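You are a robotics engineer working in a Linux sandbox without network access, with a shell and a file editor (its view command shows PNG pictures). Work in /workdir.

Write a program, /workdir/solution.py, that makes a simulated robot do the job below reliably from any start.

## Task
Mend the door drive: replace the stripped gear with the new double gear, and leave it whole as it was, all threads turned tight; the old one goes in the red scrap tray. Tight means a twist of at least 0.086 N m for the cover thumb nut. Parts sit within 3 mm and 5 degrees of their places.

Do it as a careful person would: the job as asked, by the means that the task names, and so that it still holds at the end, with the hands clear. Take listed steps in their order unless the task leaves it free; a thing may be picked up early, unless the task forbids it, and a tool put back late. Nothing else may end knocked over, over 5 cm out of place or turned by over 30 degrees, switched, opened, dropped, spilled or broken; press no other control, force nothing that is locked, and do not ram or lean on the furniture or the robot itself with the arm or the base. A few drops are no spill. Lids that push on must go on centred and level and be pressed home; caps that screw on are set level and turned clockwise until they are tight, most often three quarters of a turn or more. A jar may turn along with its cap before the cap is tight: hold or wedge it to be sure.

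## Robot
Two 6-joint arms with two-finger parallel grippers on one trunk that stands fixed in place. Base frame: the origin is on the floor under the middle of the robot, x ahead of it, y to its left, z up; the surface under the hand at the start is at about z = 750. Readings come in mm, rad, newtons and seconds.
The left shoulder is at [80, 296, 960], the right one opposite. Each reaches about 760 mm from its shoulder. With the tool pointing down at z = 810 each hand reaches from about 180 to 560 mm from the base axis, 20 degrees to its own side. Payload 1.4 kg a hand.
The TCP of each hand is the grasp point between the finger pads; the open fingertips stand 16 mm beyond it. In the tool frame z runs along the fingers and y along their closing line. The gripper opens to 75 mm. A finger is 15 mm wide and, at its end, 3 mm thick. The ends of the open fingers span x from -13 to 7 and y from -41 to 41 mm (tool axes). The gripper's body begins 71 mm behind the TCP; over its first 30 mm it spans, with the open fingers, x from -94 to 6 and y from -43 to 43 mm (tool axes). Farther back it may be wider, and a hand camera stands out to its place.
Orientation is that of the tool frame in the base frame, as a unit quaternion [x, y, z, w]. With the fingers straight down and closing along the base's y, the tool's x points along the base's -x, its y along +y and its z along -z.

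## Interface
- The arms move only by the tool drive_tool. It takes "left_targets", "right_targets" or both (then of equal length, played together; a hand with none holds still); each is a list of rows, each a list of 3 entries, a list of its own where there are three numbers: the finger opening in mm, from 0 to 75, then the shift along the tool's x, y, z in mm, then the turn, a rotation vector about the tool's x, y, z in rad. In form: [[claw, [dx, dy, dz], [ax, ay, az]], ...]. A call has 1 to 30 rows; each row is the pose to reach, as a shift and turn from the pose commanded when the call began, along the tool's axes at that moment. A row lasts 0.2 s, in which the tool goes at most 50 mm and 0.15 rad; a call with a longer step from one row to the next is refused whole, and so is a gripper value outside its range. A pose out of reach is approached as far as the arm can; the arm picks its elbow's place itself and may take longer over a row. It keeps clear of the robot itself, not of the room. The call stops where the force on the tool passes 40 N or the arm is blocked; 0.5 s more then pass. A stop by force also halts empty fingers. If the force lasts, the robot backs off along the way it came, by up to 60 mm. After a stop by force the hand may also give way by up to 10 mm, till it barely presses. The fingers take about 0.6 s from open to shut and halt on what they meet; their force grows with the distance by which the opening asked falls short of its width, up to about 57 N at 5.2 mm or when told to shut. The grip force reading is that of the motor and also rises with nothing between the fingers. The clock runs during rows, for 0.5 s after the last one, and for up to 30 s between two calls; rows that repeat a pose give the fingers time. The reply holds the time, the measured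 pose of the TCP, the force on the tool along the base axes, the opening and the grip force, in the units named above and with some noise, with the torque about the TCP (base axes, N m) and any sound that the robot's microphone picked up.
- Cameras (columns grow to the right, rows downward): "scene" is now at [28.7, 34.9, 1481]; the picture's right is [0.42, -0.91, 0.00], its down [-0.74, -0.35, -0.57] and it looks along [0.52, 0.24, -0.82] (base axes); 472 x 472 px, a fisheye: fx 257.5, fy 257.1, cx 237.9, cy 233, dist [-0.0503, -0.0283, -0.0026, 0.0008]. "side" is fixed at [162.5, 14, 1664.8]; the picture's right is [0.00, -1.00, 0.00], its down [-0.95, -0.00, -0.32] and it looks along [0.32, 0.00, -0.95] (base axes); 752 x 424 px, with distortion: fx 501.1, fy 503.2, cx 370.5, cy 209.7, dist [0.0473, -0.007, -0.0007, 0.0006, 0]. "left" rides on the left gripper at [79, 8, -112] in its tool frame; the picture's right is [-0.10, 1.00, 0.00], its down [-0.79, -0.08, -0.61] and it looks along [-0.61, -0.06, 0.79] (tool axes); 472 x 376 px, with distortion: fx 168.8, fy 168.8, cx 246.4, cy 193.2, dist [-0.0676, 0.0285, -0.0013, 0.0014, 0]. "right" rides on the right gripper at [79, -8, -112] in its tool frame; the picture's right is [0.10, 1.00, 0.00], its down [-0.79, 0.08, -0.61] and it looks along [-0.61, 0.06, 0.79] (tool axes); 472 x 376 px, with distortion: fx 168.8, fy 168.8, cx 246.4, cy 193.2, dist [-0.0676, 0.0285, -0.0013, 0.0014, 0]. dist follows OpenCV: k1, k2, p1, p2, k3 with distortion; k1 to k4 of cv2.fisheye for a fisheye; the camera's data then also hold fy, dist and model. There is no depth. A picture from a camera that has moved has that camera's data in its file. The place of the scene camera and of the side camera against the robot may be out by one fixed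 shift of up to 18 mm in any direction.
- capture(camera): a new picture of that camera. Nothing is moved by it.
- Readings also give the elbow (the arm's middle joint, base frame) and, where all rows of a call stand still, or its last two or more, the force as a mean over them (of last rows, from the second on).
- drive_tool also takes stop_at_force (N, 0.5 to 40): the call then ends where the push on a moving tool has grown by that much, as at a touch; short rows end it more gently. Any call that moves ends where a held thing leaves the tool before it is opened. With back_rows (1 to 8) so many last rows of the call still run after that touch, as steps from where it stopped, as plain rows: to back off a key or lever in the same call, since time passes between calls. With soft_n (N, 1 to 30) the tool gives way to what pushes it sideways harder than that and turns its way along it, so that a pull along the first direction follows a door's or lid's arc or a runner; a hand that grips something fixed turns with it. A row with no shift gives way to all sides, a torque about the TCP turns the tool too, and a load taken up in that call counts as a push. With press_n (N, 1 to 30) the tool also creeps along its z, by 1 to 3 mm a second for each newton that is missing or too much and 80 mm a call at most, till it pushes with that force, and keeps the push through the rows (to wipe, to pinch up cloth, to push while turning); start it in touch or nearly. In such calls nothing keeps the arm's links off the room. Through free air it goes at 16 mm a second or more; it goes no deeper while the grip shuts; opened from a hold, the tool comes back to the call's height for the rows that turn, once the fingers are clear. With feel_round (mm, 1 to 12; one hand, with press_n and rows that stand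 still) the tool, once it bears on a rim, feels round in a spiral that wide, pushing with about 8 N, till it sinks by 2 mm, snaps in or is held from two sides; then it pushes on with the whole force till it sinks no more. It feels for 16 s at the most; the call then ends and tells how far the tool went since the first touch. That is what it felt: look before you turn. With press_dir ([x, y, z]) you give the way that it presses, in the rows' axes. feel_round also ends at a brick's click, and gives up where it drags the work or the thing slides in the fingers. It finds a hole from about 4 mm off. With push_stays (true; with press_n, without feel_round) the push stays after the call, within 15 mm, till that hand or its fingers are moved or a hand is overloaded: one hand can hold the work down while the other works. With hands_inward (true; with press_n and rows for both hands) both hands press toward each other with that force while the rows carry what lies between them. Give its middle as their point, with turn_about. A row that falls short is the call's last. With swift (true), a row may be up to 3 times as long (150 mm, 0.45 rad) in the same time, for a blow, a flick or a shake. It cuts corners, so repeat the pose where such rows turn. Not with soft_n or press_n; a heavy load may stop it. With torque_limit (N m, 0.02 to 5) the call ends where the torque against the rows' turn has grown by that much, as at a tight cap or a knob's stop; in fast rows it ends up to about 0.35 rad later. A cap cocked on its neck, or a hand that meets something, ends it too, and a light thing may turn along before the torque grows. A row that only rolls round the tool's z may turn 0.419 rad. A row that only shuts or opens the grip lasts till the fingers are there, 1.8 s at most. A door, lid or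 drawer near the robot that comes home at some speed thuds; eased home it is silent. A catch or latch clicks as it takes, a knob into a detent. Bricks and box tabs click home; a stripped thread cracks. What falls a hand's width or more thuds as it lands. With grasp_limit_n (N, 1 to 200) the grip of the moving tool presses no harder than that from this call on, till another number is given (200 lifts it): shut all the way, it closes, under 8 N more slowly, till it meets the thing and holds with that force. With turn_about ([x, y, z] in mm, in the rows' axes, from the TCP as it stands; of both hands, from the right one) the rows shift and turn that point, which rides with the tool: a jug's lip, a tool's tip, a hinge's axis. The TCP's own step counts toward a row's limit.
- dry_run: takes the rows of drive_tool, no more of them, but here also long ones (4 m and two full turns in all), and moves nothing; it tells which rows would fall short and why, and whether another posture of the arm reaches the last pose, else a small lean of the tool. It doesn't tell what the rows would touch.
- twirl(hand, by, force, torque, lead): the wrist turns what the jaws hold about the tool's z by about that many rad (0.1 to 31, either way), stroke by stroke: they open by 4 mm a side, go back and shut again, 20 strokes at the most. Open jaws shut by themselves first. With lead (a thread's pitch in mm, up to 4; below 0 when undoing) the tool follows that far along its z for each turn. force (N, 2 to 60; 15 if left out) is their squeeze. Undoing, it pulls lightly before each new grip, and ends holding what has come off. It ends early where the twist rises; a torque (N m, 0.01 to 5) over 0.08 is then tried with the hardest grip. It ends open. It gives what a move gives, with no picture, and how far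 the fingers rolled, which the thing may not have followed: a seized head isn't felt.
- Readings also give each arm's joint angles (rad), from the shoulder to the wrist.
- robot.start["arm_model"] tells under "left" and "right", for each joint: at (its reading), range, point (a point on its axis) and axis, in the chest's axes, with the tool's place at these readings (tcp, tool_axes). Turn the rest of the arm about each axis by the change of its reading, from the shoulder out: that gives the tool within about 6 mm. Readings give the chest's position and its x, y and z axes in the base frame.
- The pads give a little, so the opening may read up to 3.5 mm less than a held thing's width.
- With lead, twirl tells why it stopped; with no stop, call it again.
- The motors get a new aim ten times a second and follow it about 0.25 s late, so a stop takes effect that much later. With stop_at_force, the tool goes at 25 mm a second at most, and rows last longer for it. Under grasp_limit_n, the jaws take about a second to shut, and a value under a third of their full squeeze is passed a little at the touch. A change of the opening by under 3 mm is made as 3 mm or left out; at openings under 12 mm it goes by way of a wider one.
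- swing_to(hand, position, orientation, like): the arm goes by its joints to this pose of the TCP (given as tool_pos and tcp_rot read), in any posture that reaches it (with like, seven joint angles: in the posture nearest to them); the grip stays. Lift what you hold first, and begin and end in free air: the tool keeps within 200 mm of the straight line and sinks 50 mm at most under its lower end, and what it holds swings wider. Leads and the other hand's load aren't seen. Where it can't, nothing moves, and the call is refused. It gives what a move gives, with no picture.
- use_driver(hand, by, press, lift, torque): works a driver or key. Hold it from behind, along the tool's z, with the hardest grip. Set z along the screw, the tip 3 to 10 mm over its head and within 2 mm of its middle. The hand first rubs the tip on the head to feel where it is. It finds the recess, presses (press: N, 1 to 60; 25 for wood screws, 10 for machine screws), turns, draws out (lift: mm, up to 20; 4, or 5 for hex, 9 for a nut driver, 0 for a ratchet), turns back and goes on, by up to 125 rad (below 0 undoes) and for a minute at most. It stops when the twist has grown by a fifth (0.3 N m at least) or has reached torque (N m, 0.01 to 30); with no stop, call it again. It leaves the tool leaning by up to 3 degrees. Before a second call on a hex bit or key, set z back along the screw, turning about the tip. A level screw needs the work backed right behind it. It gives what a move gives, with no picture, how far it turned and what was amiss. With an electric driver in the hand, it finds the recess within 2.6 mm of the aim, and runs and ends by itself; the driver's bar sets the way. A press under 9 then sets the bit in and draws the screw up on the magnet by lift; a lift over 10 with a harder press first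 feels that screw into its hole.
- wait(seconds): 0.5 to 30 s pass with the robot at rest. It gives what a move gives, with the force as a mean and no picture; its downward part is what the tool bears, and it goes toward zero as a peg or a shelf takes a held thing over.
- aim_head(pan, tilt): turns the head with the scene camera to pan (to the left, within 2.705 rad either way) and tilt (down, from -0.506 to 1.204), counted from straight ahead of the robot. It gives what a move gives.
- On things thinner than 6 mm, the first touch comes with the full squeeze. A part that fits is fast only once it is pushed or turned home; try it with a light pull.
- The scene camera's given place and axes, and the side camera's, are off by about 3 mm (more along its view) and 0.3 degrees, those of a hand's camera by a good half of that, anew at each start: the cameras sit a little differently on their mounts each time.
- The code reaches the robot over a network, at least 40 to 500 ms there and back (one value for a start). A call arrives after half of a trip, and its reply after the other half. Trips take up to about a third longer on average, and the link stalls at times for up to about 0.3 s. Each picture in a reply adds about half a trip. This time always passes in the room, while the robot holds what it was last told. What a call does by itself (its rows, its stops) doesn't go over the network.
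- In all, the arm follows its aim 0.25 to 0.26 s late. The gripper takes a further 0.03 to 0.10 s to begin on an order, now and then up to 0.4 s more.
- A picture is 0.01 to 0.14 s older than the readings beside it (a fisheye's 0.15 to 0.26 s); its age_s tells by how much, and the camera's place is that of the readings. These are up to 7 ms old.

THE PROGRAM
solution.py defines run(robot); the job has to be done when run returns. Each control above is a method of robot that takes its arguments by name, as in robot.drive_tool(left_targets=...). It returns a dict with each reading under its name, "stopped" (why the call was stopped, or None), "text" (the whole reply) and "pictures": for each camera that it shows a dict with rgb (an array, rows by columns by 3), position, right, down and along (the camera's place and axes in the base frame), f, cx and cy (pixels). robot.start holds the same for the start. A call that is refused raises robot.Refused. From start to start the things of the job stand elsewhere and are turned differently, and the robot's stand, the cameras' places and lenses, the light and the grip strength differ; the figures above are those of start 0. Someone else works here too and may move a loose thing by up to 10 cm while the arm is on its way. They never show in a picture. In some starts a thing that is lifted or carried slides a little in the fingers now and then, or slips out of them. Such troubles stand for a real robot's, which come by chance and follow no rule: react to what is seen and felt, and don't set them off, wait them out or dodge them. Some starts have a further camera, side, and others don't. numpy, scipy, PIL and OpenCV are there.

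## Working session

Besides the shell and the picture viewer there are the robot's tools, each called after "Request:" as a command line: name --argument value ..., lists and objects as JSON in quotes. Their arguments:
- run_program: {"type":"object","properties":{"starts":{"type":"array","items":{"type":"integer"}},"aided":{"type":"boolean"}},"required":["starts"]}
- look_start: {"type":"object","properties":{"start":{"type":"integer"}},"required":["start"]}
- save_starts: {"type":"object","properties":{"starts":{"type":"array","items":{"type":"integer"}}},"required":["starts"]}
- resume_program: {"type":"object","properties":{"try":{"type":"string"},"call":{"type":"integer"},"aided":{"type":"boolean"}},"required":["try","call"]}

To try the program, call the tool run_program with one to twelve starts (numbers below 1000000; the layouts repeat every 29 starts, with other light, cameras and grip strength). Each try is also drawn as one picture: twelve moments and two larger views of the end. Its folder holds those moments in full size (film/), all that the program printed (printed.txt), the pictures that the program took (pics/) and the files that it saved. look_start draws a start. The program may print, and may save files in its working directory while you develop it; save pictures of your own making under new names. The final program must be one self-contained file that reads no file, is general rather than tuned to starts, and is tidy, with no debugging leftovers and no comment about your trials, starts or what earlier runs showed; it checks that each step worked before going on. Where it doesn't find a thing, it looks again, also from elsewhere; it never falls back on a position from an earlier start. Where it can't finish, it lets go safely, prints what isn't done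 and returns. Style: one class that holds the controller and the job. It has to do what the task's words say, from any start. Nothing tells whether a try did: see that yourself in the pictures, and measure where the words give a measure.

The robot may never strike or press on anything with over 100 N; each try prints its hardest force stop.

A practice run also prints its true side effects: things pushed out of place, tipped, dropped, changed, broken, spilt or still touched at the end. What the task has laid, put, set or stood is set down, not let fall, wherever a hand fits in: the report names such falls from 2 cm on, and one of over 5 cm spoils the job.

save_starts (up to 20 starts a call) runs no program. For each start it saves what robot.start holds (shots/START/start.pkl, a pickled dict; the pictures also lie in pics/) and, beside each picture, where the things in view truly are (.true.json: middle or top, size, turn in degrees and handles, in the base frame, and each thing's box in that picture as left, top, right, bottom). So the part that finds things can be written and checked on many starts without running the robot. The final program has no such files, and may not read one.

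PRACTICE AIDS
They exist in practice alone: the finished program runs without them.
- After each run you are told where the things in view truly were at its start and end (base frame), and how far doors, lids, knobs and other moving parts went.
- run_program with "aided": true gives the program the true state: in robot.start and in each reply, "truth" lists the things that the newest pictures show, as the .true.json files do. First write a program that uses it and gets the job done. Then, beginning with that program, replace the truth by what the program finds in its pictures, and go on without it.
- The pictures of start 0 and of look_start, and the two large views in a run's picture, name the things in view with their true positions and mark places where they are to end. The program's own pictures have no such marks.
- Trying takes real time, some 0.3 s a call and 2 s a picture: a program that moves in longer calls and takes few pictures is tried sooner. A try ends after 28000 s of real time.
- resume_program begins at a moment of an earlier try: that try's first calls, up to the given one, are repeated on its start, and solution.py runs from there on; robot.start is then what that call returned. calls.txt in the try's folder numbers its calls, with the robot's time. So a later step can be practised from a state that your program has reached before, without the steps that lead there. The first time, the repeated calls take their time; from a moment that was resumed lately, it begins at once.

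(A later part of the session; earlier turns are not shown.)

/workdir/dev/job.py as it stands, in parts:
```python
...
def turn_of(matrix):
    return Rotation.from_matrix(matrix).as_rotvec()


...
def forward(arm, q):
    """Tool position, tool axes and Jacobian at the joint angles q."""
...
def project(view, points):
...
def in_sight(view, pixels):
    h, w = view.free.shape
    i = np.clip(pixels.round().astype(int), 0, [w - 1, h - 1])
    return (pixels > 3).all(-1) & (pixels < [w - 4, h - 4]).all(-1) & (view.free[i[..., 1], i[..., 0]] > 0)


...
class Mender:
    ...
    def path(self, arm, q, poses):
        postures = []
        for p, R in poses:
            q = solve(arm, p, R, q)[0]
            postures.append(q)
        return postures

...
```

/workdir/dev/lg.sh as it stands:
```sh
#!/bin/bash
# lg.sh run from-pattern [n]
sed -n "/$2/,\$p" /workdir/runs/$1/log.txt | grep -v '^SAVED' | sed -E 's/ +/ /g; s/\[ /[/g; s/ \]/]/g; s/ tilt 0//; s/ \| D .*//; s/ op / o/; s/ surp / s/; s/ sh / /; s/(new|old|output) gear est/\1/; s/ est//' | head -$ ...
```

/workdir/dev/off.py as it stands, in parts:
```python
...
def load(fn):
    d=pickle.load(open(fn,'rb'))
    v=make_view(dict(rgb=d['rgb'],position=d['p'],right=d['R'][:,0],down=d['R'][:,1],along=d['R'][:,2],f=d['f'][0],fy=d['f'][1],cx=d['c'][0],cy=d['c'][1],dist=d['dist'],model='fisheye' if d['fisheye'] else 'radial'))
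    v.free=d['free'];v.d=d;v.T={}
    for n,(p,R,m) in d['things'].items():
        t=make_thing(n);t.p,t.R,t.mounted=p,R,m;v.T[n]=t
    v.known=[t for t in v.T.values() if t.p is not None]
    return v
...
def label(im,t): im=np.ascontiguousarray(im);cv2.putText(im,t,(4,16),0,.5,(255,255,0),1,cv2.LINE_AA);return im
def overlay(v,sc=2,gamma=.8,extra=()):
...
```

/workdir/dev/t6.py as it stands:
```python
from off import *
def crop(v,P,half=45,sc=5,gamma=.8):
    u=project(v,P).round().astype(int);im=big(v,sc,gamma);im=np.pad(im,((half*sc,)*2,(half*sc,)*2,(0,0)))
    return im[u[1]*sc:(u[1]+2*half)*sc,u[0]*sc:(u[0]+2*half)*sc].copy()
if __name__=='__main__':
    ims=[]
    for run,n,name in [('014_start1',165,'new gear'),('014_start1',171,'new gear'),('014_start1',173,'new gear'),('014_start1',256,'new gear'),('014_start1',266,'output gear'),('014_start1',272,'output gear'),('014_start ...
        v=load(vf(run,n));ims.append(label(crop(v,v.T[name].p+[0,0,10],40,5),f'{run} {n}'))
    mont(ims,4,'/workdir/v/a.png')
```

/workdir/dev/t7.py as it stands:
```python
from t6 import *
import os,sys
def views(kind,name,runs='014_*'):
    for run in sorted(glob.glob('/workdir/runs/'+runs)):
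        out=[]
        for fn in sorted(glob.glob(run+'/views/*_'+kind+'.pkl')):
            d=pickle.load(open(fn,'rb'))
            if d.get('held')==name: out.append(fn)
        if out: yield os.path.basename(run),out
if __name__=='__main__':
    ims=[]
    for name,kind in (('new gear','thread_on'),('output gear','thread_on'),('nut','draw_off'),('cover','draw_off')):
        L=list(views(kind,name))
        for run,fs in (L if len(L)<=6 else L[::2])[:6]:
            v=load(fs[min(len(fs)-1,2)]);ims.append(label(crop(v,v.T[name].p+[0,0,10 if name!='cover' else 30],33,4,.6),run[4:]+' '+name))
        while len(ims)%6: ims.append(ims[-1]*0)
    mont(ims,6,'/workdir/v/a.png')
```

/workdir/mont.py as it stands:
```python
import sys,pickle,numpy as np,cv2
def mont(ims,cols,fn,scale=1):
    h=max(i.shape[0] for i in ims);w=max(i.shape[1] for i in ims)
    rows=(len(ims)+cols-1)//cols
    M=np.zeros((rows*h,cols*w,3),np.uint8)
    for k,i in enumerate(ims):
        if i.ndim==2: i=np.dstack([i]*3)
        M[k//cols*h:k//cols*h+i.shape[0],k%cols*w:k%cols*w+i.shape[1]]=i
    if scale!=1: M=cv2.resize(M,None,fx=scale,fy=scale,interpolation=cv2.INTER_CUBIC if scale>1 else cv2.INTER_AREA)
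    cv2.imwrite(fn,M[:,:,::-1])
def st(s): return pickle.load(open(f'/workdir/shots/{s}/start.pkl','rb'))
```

View /workdir/v/a.png

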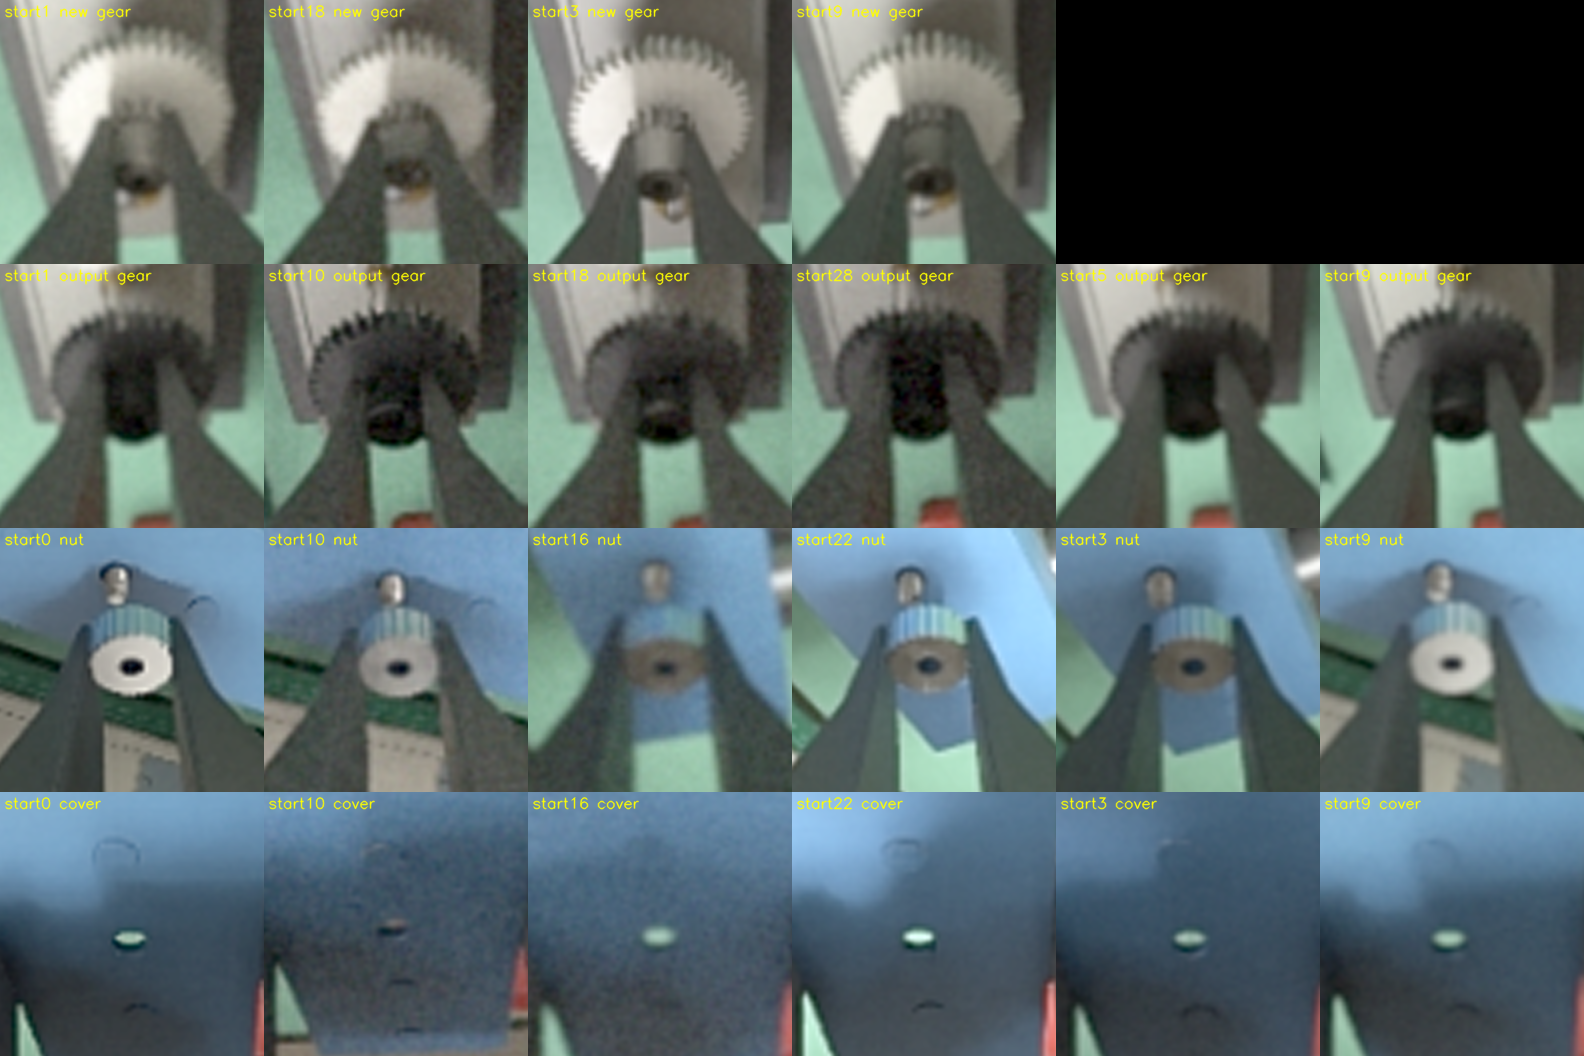

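```bash
cd /workdir/dev; cat > t8.py <<'E'
from off import *
import os
# true part position in camera-derived tool frame, per hold episode
for run in sorted(glob.glob('/workdir/runs/014_*')):
    last=None;row=''
    for fn in sorted(glob.glob(run+'/views/*')):
        d=pickle.load(open(fn,'rb'));name=d.get('held')
        if 'head' in fn: continue
        if name!=last:
            if row: print(os.path.basename(run)[4:],last,row)
            row='';last=name;prev=None
        if not name: continue
        tool=d['R']@d['eye'][1].T;p=d['p']-tool@d['eye'][0]
        P,yaw,tilt=d['truth'][name];P=P-d['truth']['drive'][0]*[1,1,0]+d['things']['drive'][0]
        e=P-(p+tool@d['hold'][0]);kind=os.path.basename(fn)[5:-4]
        if kind!=prev: row+=' %s%s t%s o%.1f;'%(kind[:4],np.round(e,1),tilt,d['opening'])
        prev=kind
E
python t8.py | sed -E 's/ +/ /g; s/\[ /[/g; s/ \]/]/g'
```

```text
start0 nut draw[0.8 1.7 0.1] t1 o16.4; set_[2.8 0.6 -0.5] t1 o16.4;
start0 cover draw[0.3 0.3 -0.7] t1 o53.8; set_[0.4 1.4 4.1] t1 o53.8;
start0 output gear draw[-0.3 0.7 0.3] t1 o12.2; set_[-0.6 7.3 -0.5] t1 o12.2;
start0 old gear draw[-0.9 0.6 0.3] t0 o11.3; set_[1.6 0.8 0.5] t1 o11.3;
start1 nut draw[1.7 2. -1.3] t0 o16.4; set_[1.3 -5.4 1.1] t1 o16.4;
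start1 cover draw[-0.3 1.2 -0.4] t1 o53.9; set_[0.8 1.7 4.4] t1 o53.9;
start1 output gear draw[-0.4 0.9 -0.1] t0 o12.4; set_[3.1 -1.8 -1.4] t2 o12.4;
start1 old gear draw[-0.2 1. 0.2] t0 o11.5; set_[9.9 -0.4 -1.] t2 o11.5;
start1 new gear thre[4.2 4. -6.2] t1 o11.5; set_[5. -1.5 -3.7] t3 o11.5;
start1 new gear thre[2.2 -0.5 0.3] t1 o10.5; work[-0.5 -0.1 -0.2] t1 o10.5;
start1 output gear thre[-0.3 2.3 0.3] t1 o12.4; work[-0.2 -0.3 0.7] t2 o12.4;
start10 nut draw[1.3 1.6 -1.4] t0 o16.4; set_[1.6 -3.7 1.4] t1 o16.4;
start10 cover draw[0. 1. -0.7] t1 o53.8; set_[-2.2 1.4 6.2] t2 o53.8;
start10 output gear draw[-0. 0.5 -0.6] t1 o12.5; set_[2.5 -1.8 -0.1] t1 o12.5;
start10 old gear draw[-0.8 -0.3 -0.2] t0 o11.2; set_[1.1 -1.2 2.3] t1 o11.2;
start10 new gear thre[4.6 -0.3 -3.4] t1 o10.7; set_[3.3 -1.6 -1.7] t1 o10.7;
start10 new gear thre[3. -1. -1.5] t1 o10.4; work[0.2 -0.9 -0.5] t1 o10.4;
start10 output gear thre[1. 0.8 0.3] t1 o12.2; work[-0.1 0.5 0.4] t1 o12.2;
start10 cover thre[2.5 -1.3 -3.2] t1 o53.8; work[1.5 -0.1 -3.] t0 o53.8; draw[-0.5 1.1 -3.3] t0 o53.8; set_[0.4 4. -2.8] t1 o53.8;
start10 cover thre[-0.9 -1.4 5.4] t1 o53.8; work[-0.3 0.8 2.1] t2 o53.8;
start13 nut draw[1.5 1.7 -0.7] t1 o16.6; set_[-6.5 -13.9 7.4] t1 o16.6;
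start13 cover draw[0.5 0.8 0.1] t1 o53.6; set_[1.1 1.2 4.4] t1 o53.6;
start13 output gear draw[0.3 0.6 -0.2] t1 o12.6; set_[-12.4 -8.8 10.6] t5 o12.6;
start13 old gear draw[-0.1 -0. 0.1] t0 o10.7; set_[1.6 -1.2 1.8] t1 o10.7;
start16 nut draw[0.4 1. -0.4] t1 o16.5; set_[4.4 0.5 -0.2] t0 o16.5;
start16 cover draw[0.3 1. 0.3] t0 o53.6; set_[8.2 0.6 -7.5] t1 o53.6;
start16 output gear draw[-0.6 2. -0.1] t1 o12.2; set_[2.4 1.1 -1.8] t3 o12.2;
start16 old gear draw[-0.8 0.6 -0.4] t1 o11.6; set_[-3.3 0.4 4.8] t1 o11.6;
start16 new gear set_[4.9 2.9 0.1] t1 o11.9;
start18 nut draw[-0.7 15. -2.9] t85 o12.8; set_[15.5 -7.3 -3.7] t85 o12.8;
start18 cover draw[0.2 0.8 -0.2] t0 o53.6; set_[-0.9 1.3 7.3] t1 o53.6;
start18 output gear draw[0.4 0.9 0.4] t1 o12.5; set_[2.9 -0.3 -1.2] t1 o12.5;
start18 old gear draw[-0.4 1.2 0.1] t0 o11.3; set_[0.8 0.6 1.5] t2 o11.3;
start18 new gear thre[5.9 4.2 -7.7] t4 o10.4; set_[5.2 0.3 -7.1] t5 o10.7;
start18 new gear thre[1.4 -0.5 0.2] t1 o11.3; work[0.3 -0.7 0.2] t0 o11.3;
start18 output gear thre[-0.8 3.7 0.9] t1 o12.5; set_[3.4 0.6 -0.5] t2 o12.5;
start18 output gear thre[-0.9 4.2 0.8] t1 o12.2; set_[1.9 1.6 0.1] t2 o12.2;
start18 output gear thre[-0.4 3.4 0.7] t1 o12.5; work[-0.2 -0.1 1.2] t2 o12.2;
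start22 nut draw[1.2 1.4 -0.1] t1 o16.3; set_[0.7 -1.8 0.6] t0 o16.3;
start22 cover draw[0.6 -0. -0.3] t1 o53.8; set_[1.9 1.5 3.6] t1 o53.8;
start22 output gear draw[1.1 0.5 -0.] t1 o12.2; set_[1.5 -0.5 0.1] t0 o12.2;
start22 old gear draw[0.2 0.7 0.1] t0 o10.6; set_[2.1 0.6 0.9] t2 o10.6;
start28 nut draw[1. 2.3 1.4] t1 o16.6; set_[-0.4 -2.4 1.1] t0 o16.6;
start28 cover draw[-0.5 1.3 0.3] t0 o53.8; set_[0. 2.2 4.2] t1 o53.8;
start28 output gear draw[-0.5 0.4 -4.8] t2 o12.2; set_[-0.2 -0.3 -3.4] t2 o12.2;
start28 old gear draw[-0.1 -0.1 -0.4] t0 o10.6; set_[5.1 5.2 -3.4] t1 o10.6;
start28 new gear thre[3.9 0.7 -1.3] t1 o10.6; set_[3.1 -0.3 -4.] t5 o10.4;
start28 new gear thre[2.4 2.2 -1.] t0 o10.6; work[-0.1 -0.1 -0.2] t1 o10.6;
start28 output gear thre[1.1 0.7 -1.4] t1 o12.4; work[-0.1 -0.1 -1.4] t1 o12.4;
start3 nut draw[0.4 0.8 -0.6] t2 o16.8; set_[2.2 1.5 -1.8] t0 o16.8;
start3 cover draw[0.9 2. -0.2] t0 o53.5; set_[1.6 3.3 3.4] t1 o53.5;
start3 output gear draw[-0.2 0.4 -0.6] t1 o12.2; set_[4.4 -0.7 -0.6] t1 o12.2;
start3 old gear draw[-0.3 1. -0.6] t0 o11.5; set_[0.8 -0.1 2.6] t1 o11.2;
start3 new gear thre[2.8 1.8 -0.6] t1 o10.5; set_[7.2 0.2 0.8] t8 o10.5;
start3 new gear thre[2.8 1.1 -1.] t0 o11.2; set_[6. -0.8 0.6] t9 o11.2;
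start5 nut draw[1.9 2.5 -1.1] t3 o16.6; set_[-20.6 -1.5 0.4] t1 o16.6;
start5 cover draw[0.8 1. -0.4] t1 o54.0; set_[1.3 2.4 3.6] t1 o54.0;
start5 output gear draw[-0. 0.7 0.2] t2 o12.5; set_[3.6 -0.5 1.9] t2 o12.5;
start5 old gear draw[-0.4 0.1 -0.2] t0 o11.5; set_[-2. -1. 3.2] t1 o11.3;
start5 new gear thre[2.9 1.8 -1.6] t1 o10.6; set_[4.5 -3.6 3.8] t12 o10.6;
start5 new gear thre[1.8 2.5 0.2] t0 o11.5; work[0.2 0.5 1.7] t2 o11.5;
start5 output gear thre[1.9 2. -2.3] t0 o12.5; work[-0.3 -0.1 -7.1] t1 o12.5;
start9 nut draw[1.3 3.1 1.5] t1 o16.4; set_[-0.9 -6.6 2.6] t0 o16.4;
start9 cover draw[-0.2 1.4 0.3] t1 o53.8; set_[-1.6 2.1 5.] t1 o53.8;
start9 output gear draw[-0.1 0.7 -0.5] t1 o12.5; set_[1.2 -0.2 -0.6] t2 o12.5;
start9 old gear draw[0.6 0.2 -0.3] t0 o11.3; set_[1.1 -1.2 2.1] t4 o11.3;
start9 new gear thre[3. 2.4 -1.7] t1 o10.9; work[0.4 0.6 -1.9] t1 o10.9;
start9 output gear thre[-0.7 3.9 0.6] t1 o12.5; set_[1.4 1.4 -0.4] t1 o12.5;
start9 output gear thre[-0.2 3. 0.1] t1 o12.5; work[-1.2 -0.5 0.4] t1 o12.5;
```

```bash
cd /workdir; dev/lg.sh 014_start28 '== take out the output' 12 185;  dev/lg.sh 014_start5 '== fit the output' 32 185; grep -h TEXT runs/014_*/log.txt | cut -c1-250 | sed -E 's/TEXT [0-9]+//' | sort | uniq -c | sort -rn | head
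```

```text
===== take out the output gear
124 248s close_in G [-2.2 35.4 96.2] h 0.00 s[-0.2 2.1 -1.3] 0.86 0.82 o33.1 | output [0.2 31.2 43.] 0.1 true [0. 29.7 43.] 0
126 250s close_in G [-1.7 33.1 67.2] h 0.01 s[-0.8 2.5 -0.] 0.93 0.90 o33.1 | output [0.2 30.8 43.] 0.1 true [0. 29.7 43.] 0
128 252s close_in G [-1.8 30.6 56.6] h 0.00 s[-0.1 0. 0.4] 0.94 0.93 o33.1 | output [0.2 30.5 43.] 0.2 true [0. 29.7 43.] 0
130 253s grasp G [-2.7 30.4 56.3] h 0.01 s[-0.2 -0.5 0.1] 0.91 0.88 o12.4 | output [0.2 30.3 43.] 0.1 true [0. 29.7 43.] 0 tilt 1
132 257s draw_off G [-3.5 29.6 100.1] h 0.00 s[0.2 -2.4 -0.6] 0.95 0.93 o12.2 | output [-0.7 29.5 86.8] 0.1 true [-1.4 29.7 82.] 0 tilt 2
 spot True tray [208.3 68.6 -0.] 0.2 true [204.4 61.5 0.] 0
 spot True new [-141. -24.1 0.] 0.0 true [-142.1 -26.2 -0.5] -118
135 261s set_down G [-209.5 76.3 33.7] h -0.00 s[0.5 -2.3 0.1] 0.88 1.00 o12.2 | output [-206.8 76.1 20.4] -0.1 true [-207.2 75.7 17.] 0 tilt 2
137 263s set_down G [-206.9 79.6 21.4] h -0.00 s[0.9 -1.4 -0.1] 0.88 1.00 o12.2 | output [-204.2 79.4 8.1] -0.2 true [-205.1 79.2 5.] 0 tilt 1
139 265s set_down G [-208.4 79.2 16.7] h 0.00 s[0.2 0.2 0.5] 0.89 1.00 o12.2 | output [-205.6 78.9 3.5] 0.1 true [-205.8 78.5 0.] 0
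141 266s set_down G [-208.4 78.9 17.1] h 0.00 s[-0.2 0.4 0.7] 0.89 1.00 o12.2 | output [-205.6 78.7 3.9] 0.1 true [-205.8 78.5 0.] 0
===== fit the output gear
267 407s close_in G [-150.3 -37.1 39.1] h -0.01 s[-2.5 -0.6 -0.3] 0.96 0.88 o32.4 | output [-147. -35.4 0.] -0.2 true [-143.5 -34.6 0.] 2
 spot True output [-147.6 -36.8 0.] -0.2 true [-143.5 -34.6 0.] 2
269 409s close_in G [-152.7 -37.3 23.2] h -0.00 s[-2.5 -0.9 0.5] 0.94 0.82 o32.4 | output [-147.6 -36.8 0.] -0.2 true [-143.5 -34.6 0.] 2
 spot True output [-147.9 -36.9 0.] -0.2 true [-143.5 -34.6 0.] 2
271 410s close_in G [-149.1 -36.5 12.6] h -0.00 s[-2.1 0.2 -0.8] 0.92 0.78 o32.4 | output [-147.9 -36.9 0.] -0.2 true [-143.5 -34.6 0.] 2
 spot True output [-148. -36. 0.] -0.2 true [-143.5 -34.6 0.] 2
273 412s grasp G [-148.7 -36. 12.6] h -0.00 s[0. -0.2 0.1] 0.91 0.81 o12.5 | output [-148. -36. 0.] -0.2 true [-142.8 -33.9 0.] 2
 spot True output [-148.3 -36. 0.] -0.2 true [-142.8 -33.9 0.] 2
275 417s thread_on G [-0.7 22.5 110.9] h -0.01 s[0.1 -4.9 0.8] 0.99 1.00 o12.5 | output [-0.4 22.8 98.3] -0.4 true [0.7 26.2 96.] 1
277 418s thread_on G [-1.4 28.3 94.] h -0.01 s[-0.4 0.8 0.3] 0.97 0.97 o12.5 | output [-1.1 28.3 81.4] -0.5 true [0.7 31.8 79.] 1 tilt 1
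279 420s thread_on G [-3. 32.9 90.9] h 0.00 s[-0.7 2.7 0.9] 0.98 0.98 o12.5 | output [-2.6 32.9 78.3] 0.1 true [-1.4 36.8 76.] 2 tilt 1
281 422s thread_on G [2.7 27.9 90.7] h -0.00 s[0.1 0.4 -0.3] 0.99 0.99 o12.5 | output [3.2 28. 78.1] -0.2 true [4.2 31.1 76.] 2 tilt 1
283 424s thread_on G [-1.6 27.1 82.8] h -0.00 s[-0.1 0. -0.7] 0.99 1.00 o12.5 | output [-1.2 27. 70.2] -0.0 true [-0.7 30.4 67.] 2 tilt 1
285 426s work_home G [-1.4 27.2 79.7] h -0.01 s[0.1 0.5 2.3] 0.99 0.99 o12.5 | output [1.1 28.5 67.1] -0.4 true [0. 29.7 60.] 1 tilt 1
287 430s work_home G [-1.9 27.5 57.4] h -0.01 s[0.1 -0. -1.3] 0.99 1.00 o12.5 | output [0.4 28.7 44.7] -0.4 true [0. 29.7 43.] 1 tilt 1
289 431s work_home G [-1.6 27.4 57.3] h 0.05 s[-0.3 0.9 -0.7] 0.98 0.98 o12.5 | output [0.7 28.8 44.7] 3.0 true [0. 29.7 43.] 5 tilt 1
291 433s work_home G [-1.2 27. 57.2] h 0.12 s[0.5 -0.2 0.4] 0.99 1.00 o12.5 | output [1. 28.6 44.6] 6.7 true [0.7 30.4 43.] 8 tilt 1
293 436s work_home G [-1.4 27.3 57.3] h 0.00 s[-0.2 -0.2 0.] 0.98 0.98 o12.5 | output [1. 28.7 44.7] 0.1 true [0.7 30.4 43.] 2 tilt 1
295 437s work_home G [-1.5 27.5 57.4] h -0.05 s[-0.1 0. 0.4] 0.99 1.00 o12.5 | output [1. 28.8 44.8] -3.0 true [0.7 30.4 43.] -1 tilt 1
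297 439s work_home G [-1.5 27.7 57.4] h -0.12 s[0.4 -0.2 -0.1] 0.94 0.90 o12.5 | output [1.1 28.8 44.8] -7.1 true [0. 29.7 43.] -6 tilt 1
299 444s work_home G [-1.3 27. 57.] h 0.19 s[0.4 -0.5 -0.5] 0.99 0.99 o12.5 | output [0.8 28.8 44.4] 10.9 true [0. 29.7 43.] 12 tilt 1
 nut [-149.9 22.6 -0.5] -108 0 | cover [7.8 -77.1 0.] 0 0 | output gear [0. 29.7 43.] 11 0 | old gear [-217.8 -86.3 -0.5] 0 0 | new gear [-24.7 30.4 35.5] -71 0 | drive [0. 29.7 0.] 0 0
===== fit the cover
303 450s close_in G [11.3 -80.4 52.] h -0.00 s[-2.2 -4.5 -3.7] 0.65 0.52 o74.9 | cover [14.2 -76.1 -0.] -0.0 true [7.8 -77.1 0.] 0
 spot False cover [14.2 -76.1 -0.] -0.0 true [7.8 -77.1 0.] 0
 spot True cover [7. -74.8 -0.] 0.9 true [7.8 -77.1 0.] 0
307 461s overlook G [7.9 -79.3 132.4] h 0.00 s[-0.4 -2.5 -3.5] 0.82 0.73 o74.9 | cover [7. -74.8 -0.] 0.9 true [7.8 -77.1 0.] 0
 spot True cover [13.7 -78.7 -0.] 0.1 true [7.8 -77.1 0.] 0
309 463s close_in G [13.7 -78.9 55.1] h -0.00 s[1.7 -1.9 -0.] 0.64 0.40 o74.9 | cover [13.7 -78.7 -0.] 0.1 true [7.8 -77.1 0.] 0
 spot False cover [13.7 -78.7 -0.] 0.1 true [7.8 -77.1 0.] 0
 spot True cover [7. -74.8 -0.] 0.8 true [7.8 -77.1 0.] 0
     84     stops so far: 1, the hardest at 40 N
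      1     stopped in row 1 (left hand): the force on the tool passed its limit at 40 N (the readings are from after the stop); the commanded pose is now the measured one
      1     left hand out of reach, approached as far as the arm can: row 10 (row 10: the arm would meet the robot's body; short by 15.0 mm and 0.0 rad)
```

```bash
cd /workdir; dev/lg.sh 014_start28 '== take out the output' 22 185 | tail -11; sed -n '140,148p' runs/014_start28/calls.txt | cut -c1-200; python - <<'E'
import sys;sys.path.insert(0,'dev')
from off import *
M=pickle.load(open('runs/014_start28/moves.pkl','rb'))
for m in M:
    if 134<m[0]<148: print(m[0],m[2],m[3],m[8],m[9],m[10],m[11])
E
```

```text
141 266s set_down G [-208.4 78.9 17.1] h 0.00 s[-0.2 0.4 0.7] 0.89 1.00 o12.2 | output [-205.6 78.7 3.9] 0.1 true [-205.8 78.5 0.] 0
143 268s set_down G [-208.4 78.9 17.2] h 0.00 s[-0.3 0.2 0.3] 0.89 1.00 o12.2 | output [-205.6 78.6 3.9] 0.1 true [-205.8 78.5 0.] 0
 STOP 144 stopped in row 1 (left hand): the force on the tool passed its limit at 40 N (the readings are from after the stop); the commanded pose is now the measured one
 TEXT 144 stops so far: 1, the hardest at 40 N
 TEXT 144 stopped in row 1 (left hand): the force on the tool passed its limit at 40 N (the readings are from after the stop); the commanded pose is now the measured one
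 TEXT 145 stops so far: 1, the hardest at 40 N
146 271s lay_aside G [-207.5 82. 43.] h 0.00 s[-0.6 0.5 -1.5] 0.89 0.91 o32.2 | output [-205.6 78.6 0.] 0.1 true [-206.5 77.8 0.] 0
 spot True output [-206.8 79.4 0.] 0.1 true [-206.5 77.8 0.] 0
 nut [-146.4 38.9 -0.5] -107 0 | cover [6.4 -79.9 0.] 1 0 | output gear [-206.5 77.8 0.] 0 0 | old gear [-25.5 29.7 35.5] 0 0 | new gear [-142.1 -26.2 -0.5] -118 0 | drive [0. 29.7 0.] 
===== take out the stripped gear
 TEXT 147 stops so far: 1, the hardest at 40 N
140 266.5 s drive_tool
141 266.5 s capture
142 268.2 s drive_tool
143 268.3 s capture
144 269.2 s drive_tool
145 271.2 s drive_tool
146 271.3 s capture
147 274.0 s drive_tool
148 274.1 s capture
136 follow move [-2.3, -1.0, 0.3] [0.06, 0.04, 0.05] 55.0 12.2
138 follow move [-3.4, -0.2, 11.7] [0.1, -0.18, 0.0] 55.2 12.2
140 follow move [-4.9, 1.2, 15.5] [-0.17, -0.22, -0.03] 54.9 12.2
142 follow move [-6.4, 1.8, 20.2] [-0.18, -0.23, -0.03] 55.1 12.2
144 let_go set_down [1.0, 0.2, 1.2] [-0.02, -0.01, -0.02] 0.0 32.2
145 follow move [-0.2, 0.2, -2.8] [0.0, -0.07, -0.03] 0.0 32.2
147 follow travel [-4.0, 2.2, 0.2] [-0.02, -0.06, -0.07] 0.0 32.2
```

```bash
cd /workdir/dev; cat > n2.py <<'E'
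from off import *
import os
for run in sorted(glob.glob('/workdir/runs/014_*'))[:9]:
    M=pickle.load(open(run+'/moves.pkl','rb'));S=pickle.load(open(run+'/state_1.pkl','rb'));arm=S['left']
    V={int(os.path.basename(f)[:4]):f for f in glob.glob(run+'/views/*set_down*')}
    row='';lastn=0
    for i,m in enumerate(M):
        n,h,f1,f2,q0,a0,aims,q,F,T,ff,op=m
        if n+1 in V and f2=='move':
            d=pickle.load(open(V[n+1],'rb'));name=d['held']
            if n-lastn>3: print(row);row=os.path.basename(run)[9:]+' '+name+' %s: '%d['truth'][name][0][:2].round()
            lastn=n;z0,z1=forward(arm,q0)[0][2],forward(arm,q)[0][2];za=forward(arm,aims[-1])[0][2]
            row+='d%.1f lag%.0f F%.0f z%.0f | '%(z1-z0,za-z1,F[2],d['truth'][name][0][2])
    print(row)
E
python n2.py | sed -E 's/ +/ /g' | grep -v '^$'
```

```text
0 nut [-141. 25.]: d-14.8 lag-1 F0 z6 | d-5.5 lag-10 F8 z0 | 
0 cover [ 6. -77.]: d-8.3 lag-5 F1 z9 | d-9.5 lag-8 F2 z0 | 
0 output gear [-206. 17.]: d-14.2 lag-3 F2 z6 | d-5.8 lag-11 F14 z1 | d-0.2 lag-14 F17 z1 | d-0.3 lag-18 F22 z1 | 
0 old gear [-132. -56.]: d-14.4 lag-3 F2 z6 | d-6.4 lag-9 F7 z0 | 
1 nut [-144. 20.]: d-10.3 lag-3 F3 z8 | d-8.2 lag-7 F8 z0 | 
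1 cover [ 6. -74.]: d-9.5 lag-4 F1 z11 | d-10.5 lag-5 F3 z0 | 
1 output gear [-144. 81.]: d-17.6 lag-2 F-0 z4 | d-4.8 lag-9 F11 z0 | 
1 old gear [-114. -66.]: d-18.6 lag-1 F-1 z8 | d-6.1 lag2 F-1 z0 | 
1 new gear [-218. 81.]: d-12.9 lag-3 F3 z4 | d-4.8 lag-9 F20 z-0 | d-0.6 lag-13 F25 z-0 | d-1.7 lag-17 F32 z-0 | 
10 nut [-141. 21.]: d-7.3 lag0 F1 z8 | d-8.7 lag-4 F3 z0 | 
10 cover [107. -76.]: d8.3 lag11 F-0 z14 | d-15.5 lag-7 F0 z1 | 
10 output gear [-142. 77.]: d-15.5 lag-3 F2 z6 | d-6.8 lag-8 F6 z0 | 
10 old gear [-122. -69.]: d-13.7 lag-4 F2 z8 | d-9.3 lag-6 F7 z0 | 
10 new gear [-221. 81.]: d-10.2 lag-3 F2 z6 | d-5.8 lag-8 F12 z0 | d-1.1 lag-11 F17 z-0 | 
10 cover [ 2. -80.]: d-16.2 lag-3 F0 z2 | 
13 nut [-154. 14.]: d1.6 lag5 F-2 z14 | d-14.1 lag-1 F2 z2 | 
13 cover [ 8. -75.]: d-2.2 lag-2 F0 z11 | d-10.3 lag4 F1 z0 | 
13 output gear [-201. 68.]: d-11.8 lag-3 F1 z7 | 
13 old gear [-124. -69.]: d-11.1 lag-5 F2 z10 | d-10.0 lag-6 F4 z0 | 
16 nut [-141. 21.]: d-16.7 lag7 F-2 z4 | d-3.6 lag-13 F5 z2 | d-0.4 lag-17 F6 z2 | d-0.2 lag-20 F8 z2 | 
16 cover [ 17. -88.]: d-14.6 lag-7 F2 z4 | d-2.7 lag-8 F4 z2 | 
16 output gear [-135. 79.]: d-0.1 lag9 F-1 z4 | d-5.6 lag-13 F5 z0 | d-0.6 lag-16 F6 z0 | 
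16 old gear [124. -57.]: d-7.6 lag-4 F-0 z12 | d-12.4 lag-8 F2 z0 | 
16 new gear [-196. 43.]: d-13.1 lag-7 F1 z8 | d-7.5 lag-11 F4 z0 | 
18 nut [-128. 9.]: d-15.1 lag-1 F1 z2 | d-0.5 lag-15 F10 z2 | d-0.1 lag-18 F13 z2 | d-0.1 lag-22 F15 z2 | 
18 cover [ 1. -74.]: d-10.9 lag-2 F1 z9 | d-8.5 lag-8 F4 z0 | 
18 output gear [-142. 80.]: d-12.5 lag-5 F1 z6 | d-5.9 lag-11 F6 z0 | 
18 old gear [-132. -58.]: d-14.1 lag-4 F2 z8 | d-7.9 lag-8 F6 z0 | 
18 new gear [-206. 74.]: d-11.3 lag-5 F4 z2 | d-0.9 lag-16 F12 z0 | d-0.2 lag-19 F14 z0 | d-0.2 lag-22 F18 z-0 | 
18 output gear [-141. 81.]: d-14.9 lag-5 F1 z6 | d-6.0 lag-10 F6 z1 | 
18 output gear [-143. 82.]: d-13.5 lag-5 F1 z7 | d-6.8 lag-10 F6 z1 | 
22 nut [-146. 19.]: d-11.7 lag5 F-2 z8 | d-8.9 lag-8 F5 z0 | 
22 cover [ 7. -80.]: d-12.0 lag-1 F-0 z9 | d-8.0 lag-6 F2 z1 | 
22 output gear [-144. 82.]: d-13.3 lag-2 F0 z7 | d-7.8 lag-11 F4 z0 | 
22 old gear [-122. -69.]: d-10.9 lag-1 F1 z8 | d-9.4 lag-6 F5 z0 | 
28 nut [-145. 40.]: d-13.4 lag-3 F2 z6 | d-7.3 lag-8 F8 z-0 | 
28 cover [ 4. -75.]: d-8.4 lag-6 F1 z10 | d-10.6 lag-9 F2 z0 | 
28 output gear [-205. 79.]: d-12.4 lag-1 F0 z5 | d-5.2 lag-12 F12 z0 | d-0.3 lag-15 F16 z0 | d-0.2 lag-19 F20 z0 | 
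28 old gear [-199. -79.]: d-14.7 lag1 F1 z4 | 
28 new gear [-211. 4.]: d-13.4 lag-2 F3 z2 | d-2.4 lag-11 F17 z-0 | d-0.2 lag-15 F23 z-0 | d-0.6 lag-18 F28 z-0 | 
```

```bash
cd /workdir/dev; cat > t9.py <<'E'
from t7 import *
ims=[]
for run,name in (('014_start5','nut'),('014_start13','nut'),('014_start13','output gear'),('014_start1','old gear'),('014_start18','cover'),('014_start0','output gear')):
    for r,fs in views('set_down',name,run):
        v=load(fs[0]);print(r,name,fs[0][-18:],v.d['prior'][0],v.p,np.degrees(turn_of(v.R@v.d['prior'][1].T)));ims.append(label(overlay(v,1.3),r+name))
mont(ims,3,'/workdir/v/a.png')
E
python t9.py
```

```text
014_start5 nut /0098_set_down.pkl [-247.46   31.37  132.17] [-252.44   29.17  126.15] [-0.23 -0.55 -0.1 ]
014_start13 nut /0094_set_down.pkl [-248.52   30.77  132.1 ] [-257.85   57.1   118.65] [-5.73 -0.21 -0.13]
014_start13 output gear /0136_set_down.pkl [-290.73   88.79  134.79] [-281.97   80.38  128.82] [1.31 0.33 0.1 ]
014_start1 old gear /0156_set_down.pkl [-227.88  -59.8   142.44] [-244.77  -62.31  143.3 ] [ 1.6  -2.82 -2.23]
014_start18 cover /0139_set_down.pkl [-97.88 -68.48 139.18] [-96.26 -77.09 132.55] [ 1.65 -0.07  0.06]
014_start0 output gear /0138_set_down.pkl [-310.73   18.63  138.47] [-306.09    8.15  141.85] [ 2.65 -0.2   0.01]
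```

View /workdir/v/a.png

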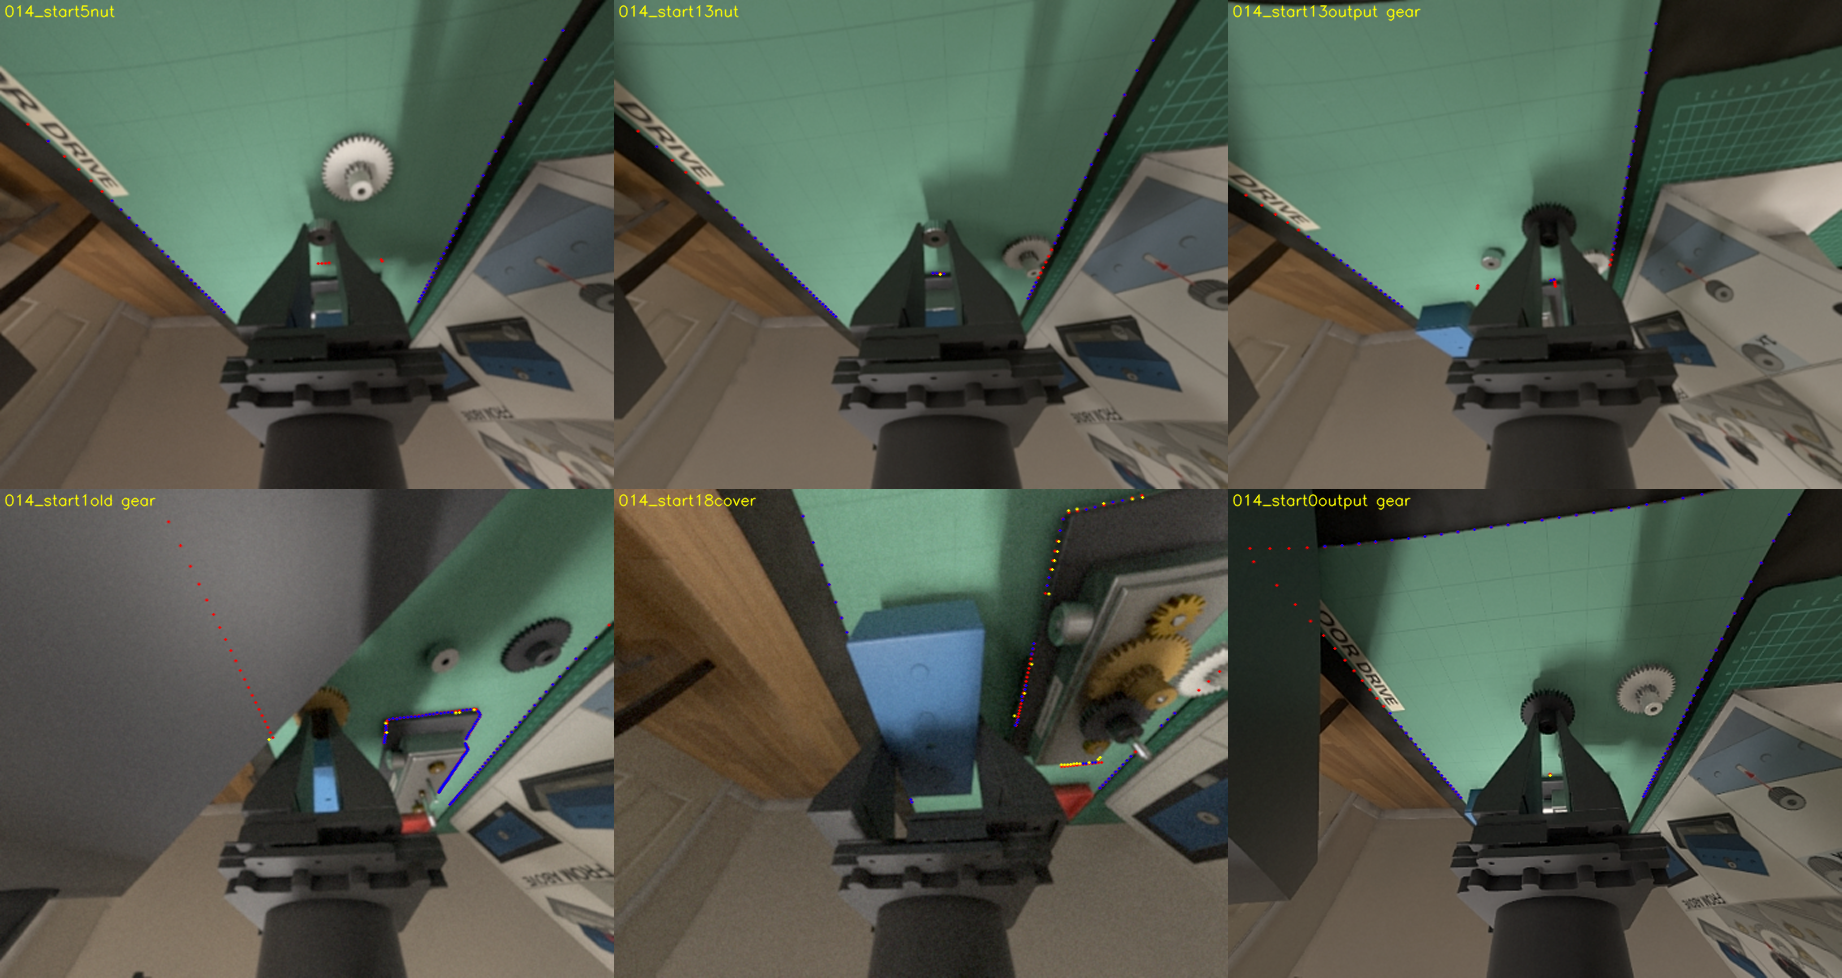

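```bash
cd /workdir; for s in 13 16; do dev/lg.sh 014_start$s '== take out the stripped' 60 175 | grep -v -E '^ (File|try|~|self|raise|\()' | tail -22; done; dev/lg.sh 014_start10 '== screw the nut' 30 175| grep -v -E '^ (File|try|~|self|raise|\()'; grep -h "^    nut " runs/014_start10/log.txt | tail -1
```

```text
164 322s lay_aside G [-122.1 -64.4 45.4] h 0.00 s[1.4 4.4 -1.9] 0.89 0.82 o31.4 | old [-127. -69.6 0.] 0.1 true [-127.3 -69.3 -0.5] 1
 spot True old [-131.2 -69.9 0.] 0.1 true [-127.3 -69.3 -0.5] 1
 nut [-142.1 10.6 -0.5] -107 0 | cover [4.9 -75.7 0.] 0 0 | output gear [-200.8 69.3 0.] 1 0 | old gear [-127.3 -69.3 -0.5] 1 0 | new gear [-108.2 103.9 -0.5] 90 0 | drive [-0
===== fit the new gear
166 325s close_in G [-109. 95.2 49.6] h 0.01 s[1.7 -6.4 5.3] 0.95 0.98 o31.4 | new [-110.3 103. 0.] 0.0 true [-108.2 103.9 -0.5] 90
 spot False new [-110.3 103. 0.] 0.0 true [-108.2 103.9 -0.5] 90
 spot True new [-110.4 103.2 0.] 0.0 true [-108.2 103.9 -0.5] 90
170 334s overlook G [-111.2 108.7 133.2] h 0.01 s[-1. 5.6 -1.7] 0.89 0.88 o31.4 | new [-110.4 103.2 0.] 0.0 true [-108.2 103.9 -0.5] 90
 spot False new [-110.4 103.2 0.] 0.0 true [-108.2 103.9 -0.5] 90
172 337s overlook G [-119.9 33.5 134.5] h -0.00 s[0.7 6.2 -1.3] 0.87 0.92 o31.4 | new [-110.4 103.2 0.] 0.0 true [-108.2 103.9 -0.5] 90
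 spot True new [-109.1 100.7 0.] 0.0 true [-108.2 103.9 -0.5] 90
174 340s close_in G [-107.5 95.5 47.6] h -0.00 s[2.2 -4.2 1.7] 0.92 0.94 o31.4 | new [-109.1 100.7 0.] 0.0 true [-108.2 103.9 -0.5] 90
 spot False new [-109.1 100.7 0.] 0.0 true [-108.2 103.9 -0.5] 90
 spot True new [-110.6 103.1 0.] 0.0 true [-108.2 103.9 -0.5] 90
178 349s overlook G [-110.7 102.1 134.3] h -0.00 s[-0.6 -0.4 0.9] 0.91 0.98 o31.4 | new [-110.6 103.1 0.] 0.0 true [-108.2 103.9 -0.5] 90
 spot False new [-110.6 103.1 0.] 0.0 true [-108.2 103.9 -0.5] 90
180 351s overlook G [-119.6 34.4 133.2] h -0.00 s[0.4 2.9 -0.6] 0.89 0.95 o31.4 | new [-110.6 103.1 0.] 0.0 true [-108.2 103.9 -0.5] 90
 spot True new [254. 32.7 -0.] -0.0 true [-108.2 103.9 -0.5] 90
Traceback (most recent call last):
job.Trouble: the left hand can't get at the new gear

 spot True new [2.1 115.1 0.] -0.0 true [2. 117. -0.5] -33
186 364s close_in G [2. 113.4 20.6] h 0.64 s[0.5 0.3 0.9] 0.95 0.96 o32.5 | new [2.1 115.1 0.] -0.0 true [2. 117. -0.5] -33
 spot True new [3.2 114.6 0.] -0.0 true [2. 117. -0.5] -33
188 366s grasp G [2. 114.2 20.3] h 0.64 s[-0.1 0.3 -0.1] 0.95 0.98 o11.9 | new [3.2 114.6 0.] -0.0 true [2. 117. 0.5] -33
 spot True new [4.1 114.5 0.] 36.6 true [2. 117. 0.5] -33
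 spot True tray [205.1 76.4 -0.] 1.5 true [205. 62. 0.] 0
191 371s set_down G [-197.7 43.4 40.7] h 0.21 s[4.8 0.7 -2.2] 0.87 0.94 o11.9 | new [-195.9 42.6 20.4] 11.9 true [-193. 47. 20.5] -58 tilt 1
193 373s set_down G [-202.1 40.6 26.9] h 0.21 s[0.6 -0.2 -0.6] 0.77 0.94 o11.9 | new [-200.3 39.7 6.5] 11.9 true [-196. 43. 7.5] -58 tilt 1
195 374s set_down G [-204. 43.3 19.6] h 0.21 s[-0.8 0.2 0.6] 0.73 1.00 o11.9 | new [-202.2 42.6 -0.7] 11.9 true [-197. 45. 0.5] -58
198 378s lay_aside G [-201.2 42.2 46.1] h 0.21 s[2.3 0.9 -2.] 0.85 0.89 o31.9 | new [-202.2 42.6 0.] 11.9 true [-197. 45. -0.5] -58
 spot False new [-202.2 42.6 0.] 11.9 true [-197. 45. -0.5] -58
 spot True new [-204.6 46.3 0.] 11.9 true [-197. 45. -0.5] -58
202 388s overlook G [-205.3 44.4 135.1] h 0.42 s[-0.6 -1.5 -0.7] 0.85 0.68 o31.9 | new [-204.6 46.3 0.] 11.9 true [-197. 45. -0.5] -58
 spot False new [-204.6 46.3 0.] 11.9 true [-197. 45. -0.5] -58
204 390s overlook G [-119.2 30.2 132.5] h 0.23 s[-1.1 1.2 -0.2] 0.95 0.93 o31.9 | new [-204.6 46.3 0.] 11.9 true [-197. 45. -0.5] -58
 spot False new [-204.6 46.3 0.] 11.9 true [-197. 45. -0.5] -58
206 393s overlook G [-104.9 -60.1 132.8] h 0.22 s[13.8 0.4 -2.2] 0.79 0.66 o31.9 | new [-204.6 46.3 0.] 11.9 true [-197. 45. -0.5] -58
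 spot True new [202.1 36.3 0.] 11.9 true [-197. 45. -0.5] -58
Traceback (most recent call last):
job.Trouble: the left hand can't get at the new gear

===== screw the nut tight
357 567s close_in G [-141.6 29.3 30.6] h 0.01 s[4.6 12.1 -2.6] 0.89 1.00 o37.7 | nut [-145. 17.4 0.] 0.0 true [-137.9 19.1 -0.5] -108
 spot True nut [-130.4 27.1 0.] 0.0 true [-137.9 19.1 -0.5] -108
359 570s close_in G [-131.7 22.4 23.1] h 0.00 s[-2.2 -3.9 2.2] 0.88 1.00 o37.7 | nut [-130.4 27.1 0.] 0.0 true [-137.9 19.1 -0.5] -108
 spot False nut [-130.4 27.1 0.] 0.0 true [-137.9 19.1 -0.5] -108
362 573s close_in G [-130. 27.1 29.6] h 0.00 s[2.9 -0.7 -0.2] 0.94 1.00 o37.7 | nut [-130.4 27.1 0.] 0.0 true [-137.9 19.1 -0.5] -108
 spot True nut [-112.9 -74.8 -0.] 0.0 true [-137.9 19.1 -0.5] -108
Traceback (most recent call last):
job.Trouble: the left hand can't get at the nut

    nut [-137.9   19.1   -0.5] -108 0 | cover [ 0.7 29.  33. ] 0 0 | output gear [ 0.7 29.  43. ] 0 0 | old gear [-123.   -67.9   -0.5] 0 0 | new gear [-24.7  29.   35.5] -145 0 | drive [ 0.7 29.   0. ] 0 0 | tray [204.4  61.5   0. ] 0 0
```

```bash
cd /workdir/dev; cat > ds.py <<'E'
"""dataset of (view file, loose thing, true position)"""
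from off import *
import os
LOOSE=['nut','cover','output gear','old gear','new gear']
def truths(run):
    """per view: true pose of the things that lie on the board, in the run's frame"""
    for fn in sorted(glob.glob(run+'/views/*')):
        d=pickle.load(open(fn,'rb'))
        if d['things']['drive'][0] is None: continue
        off=(d['things']['drive'][0]-d['truth']['drive'][0])*[1,1,0]
        yield fn,d,{n:(d['truth'][n][0]*[1,1,0]+off,d['truth'][n][1]) for n in LOOSE if abs(d['truth'][n][0][2])<1.6 and d.get('held')!=n and d['truth'][n][2]<5}
if __name__=='__main__':
    out=[]
    for run in sorted(glob.glob('/workdir/runs/014_*')):
        for fn,d,T in truths(run):
            kind=os.path.basename(fn)[5:-4]
            if kind not in('close_in','overlook','lay_aside','head'): continue
            for n,(P,yaw) in T.items():
                dist=np.linalg.norm(d['p']-P);out.append((fn,kind,n,P,yaw,dist))
    pickle.dump(out,open('ds.pkl','wb'));print(len(out))
    import collections;print(collections.Counter((k,n,int(dd//100)) for f,k,n,P,y,dd in out if k!='head'))
E
python ds.py; cat > t10.py <<'E'
from t6 import *
import os,sys
D=pickle.load(open('ds.pkl','rb'))
rs=np.random.RandomState(1)
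ims=[]
for name in ('new gear','old gear','output gear','nut'):
    L=[]
    for e in D:
        if e[2]==name and e[1] in('close_in','lay_aside') and e[5]<210: L.append(e)
    k=0
    for i in rs.permutation(len(L)):
        fn,kind,n,P,yaw,dist=L[i];v=load(fn);u=project(v,P+[0,0,8])
        if not in_sight(v,u[None])[0] or abs(u[0]-246)>40: continue
        ims.append(label(crop(v,P+[0,0,8],30,4,.7),fn.split('/')[3][9:]+' '+os.path.basename(fn)[:4]));k+=1
        if k==7: break
mont(ims,7,'/workdir/v/a.png')
E
python t10.py
```

```text
1672
Counter({('close_in', 'nut', 1): 153, ('close_in', 'new gear', 2): 116, ('close_in', 'new gear', 1): 113, ('close_in', 'output gear', 1): 105, ('close_in', 'old gear', 2): 97, ('close_in', 'cover', 2): 89, ('close_in', 'nut', 2): 84, ('close_in', 'cover', 3): 84, ('close_in', 'old gear', 1): 70, ('close_in', 'cover', 1): 53, ('close_in', 'output gear', 2): 42, ('overlook', 'new gear', 2): 36, ('lay_aside', 'nut', 1): 34, ('overlook', 'nut', 2): 28, ('lay_aside', 'new gear', 1): 24, ('lay_aside', 'new gear', 2): 24, ('lay_aside', 'cover', 3): 22, ('lay_aside', 'output gear', 1): 19, ('overlook', 'old gear', 2): 16, ('overlook', 'cover', 2): 15, ('lay_aside', 'nut', 2): 15, ('overlook', 'output gear', 2): 15, ('close_in', 'cover', 4): 15, ('lay_aside', 'output gear', 2): 14, ('lay_aside', 'cover', 1): 13, ('lay_aside', 'old gear', 1): 12, ('overlook', 'cover', 3): 12, ('overlook', 'old gear', 3): 10, ('close_in', 'output gear', 3): 10, ('overlook', 'cover', 4): 9, ('lay_aside', 'old gear', 2): 9, ('lay_aside', 'cover', 2): 7, ('overlook', 'nut', 3): 7, ('close_in', 'old gear', 3): 7, ('overlook', 'output gear', 3): 7, ('overlook', 'new gear', 3): 6, ('lay_aside', 'new gear', 3): 4, ('lay_aside', 'cover', 4): 3, ('overlook', 'old gear',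 4): 3, ('close_in', 'new gear', 4): 2, ('lay_aside', 'old gear', 3): 1, ('close_in', 'old gear', 4): 1, ('lay_aside', 'old gear', 4): 1})
```

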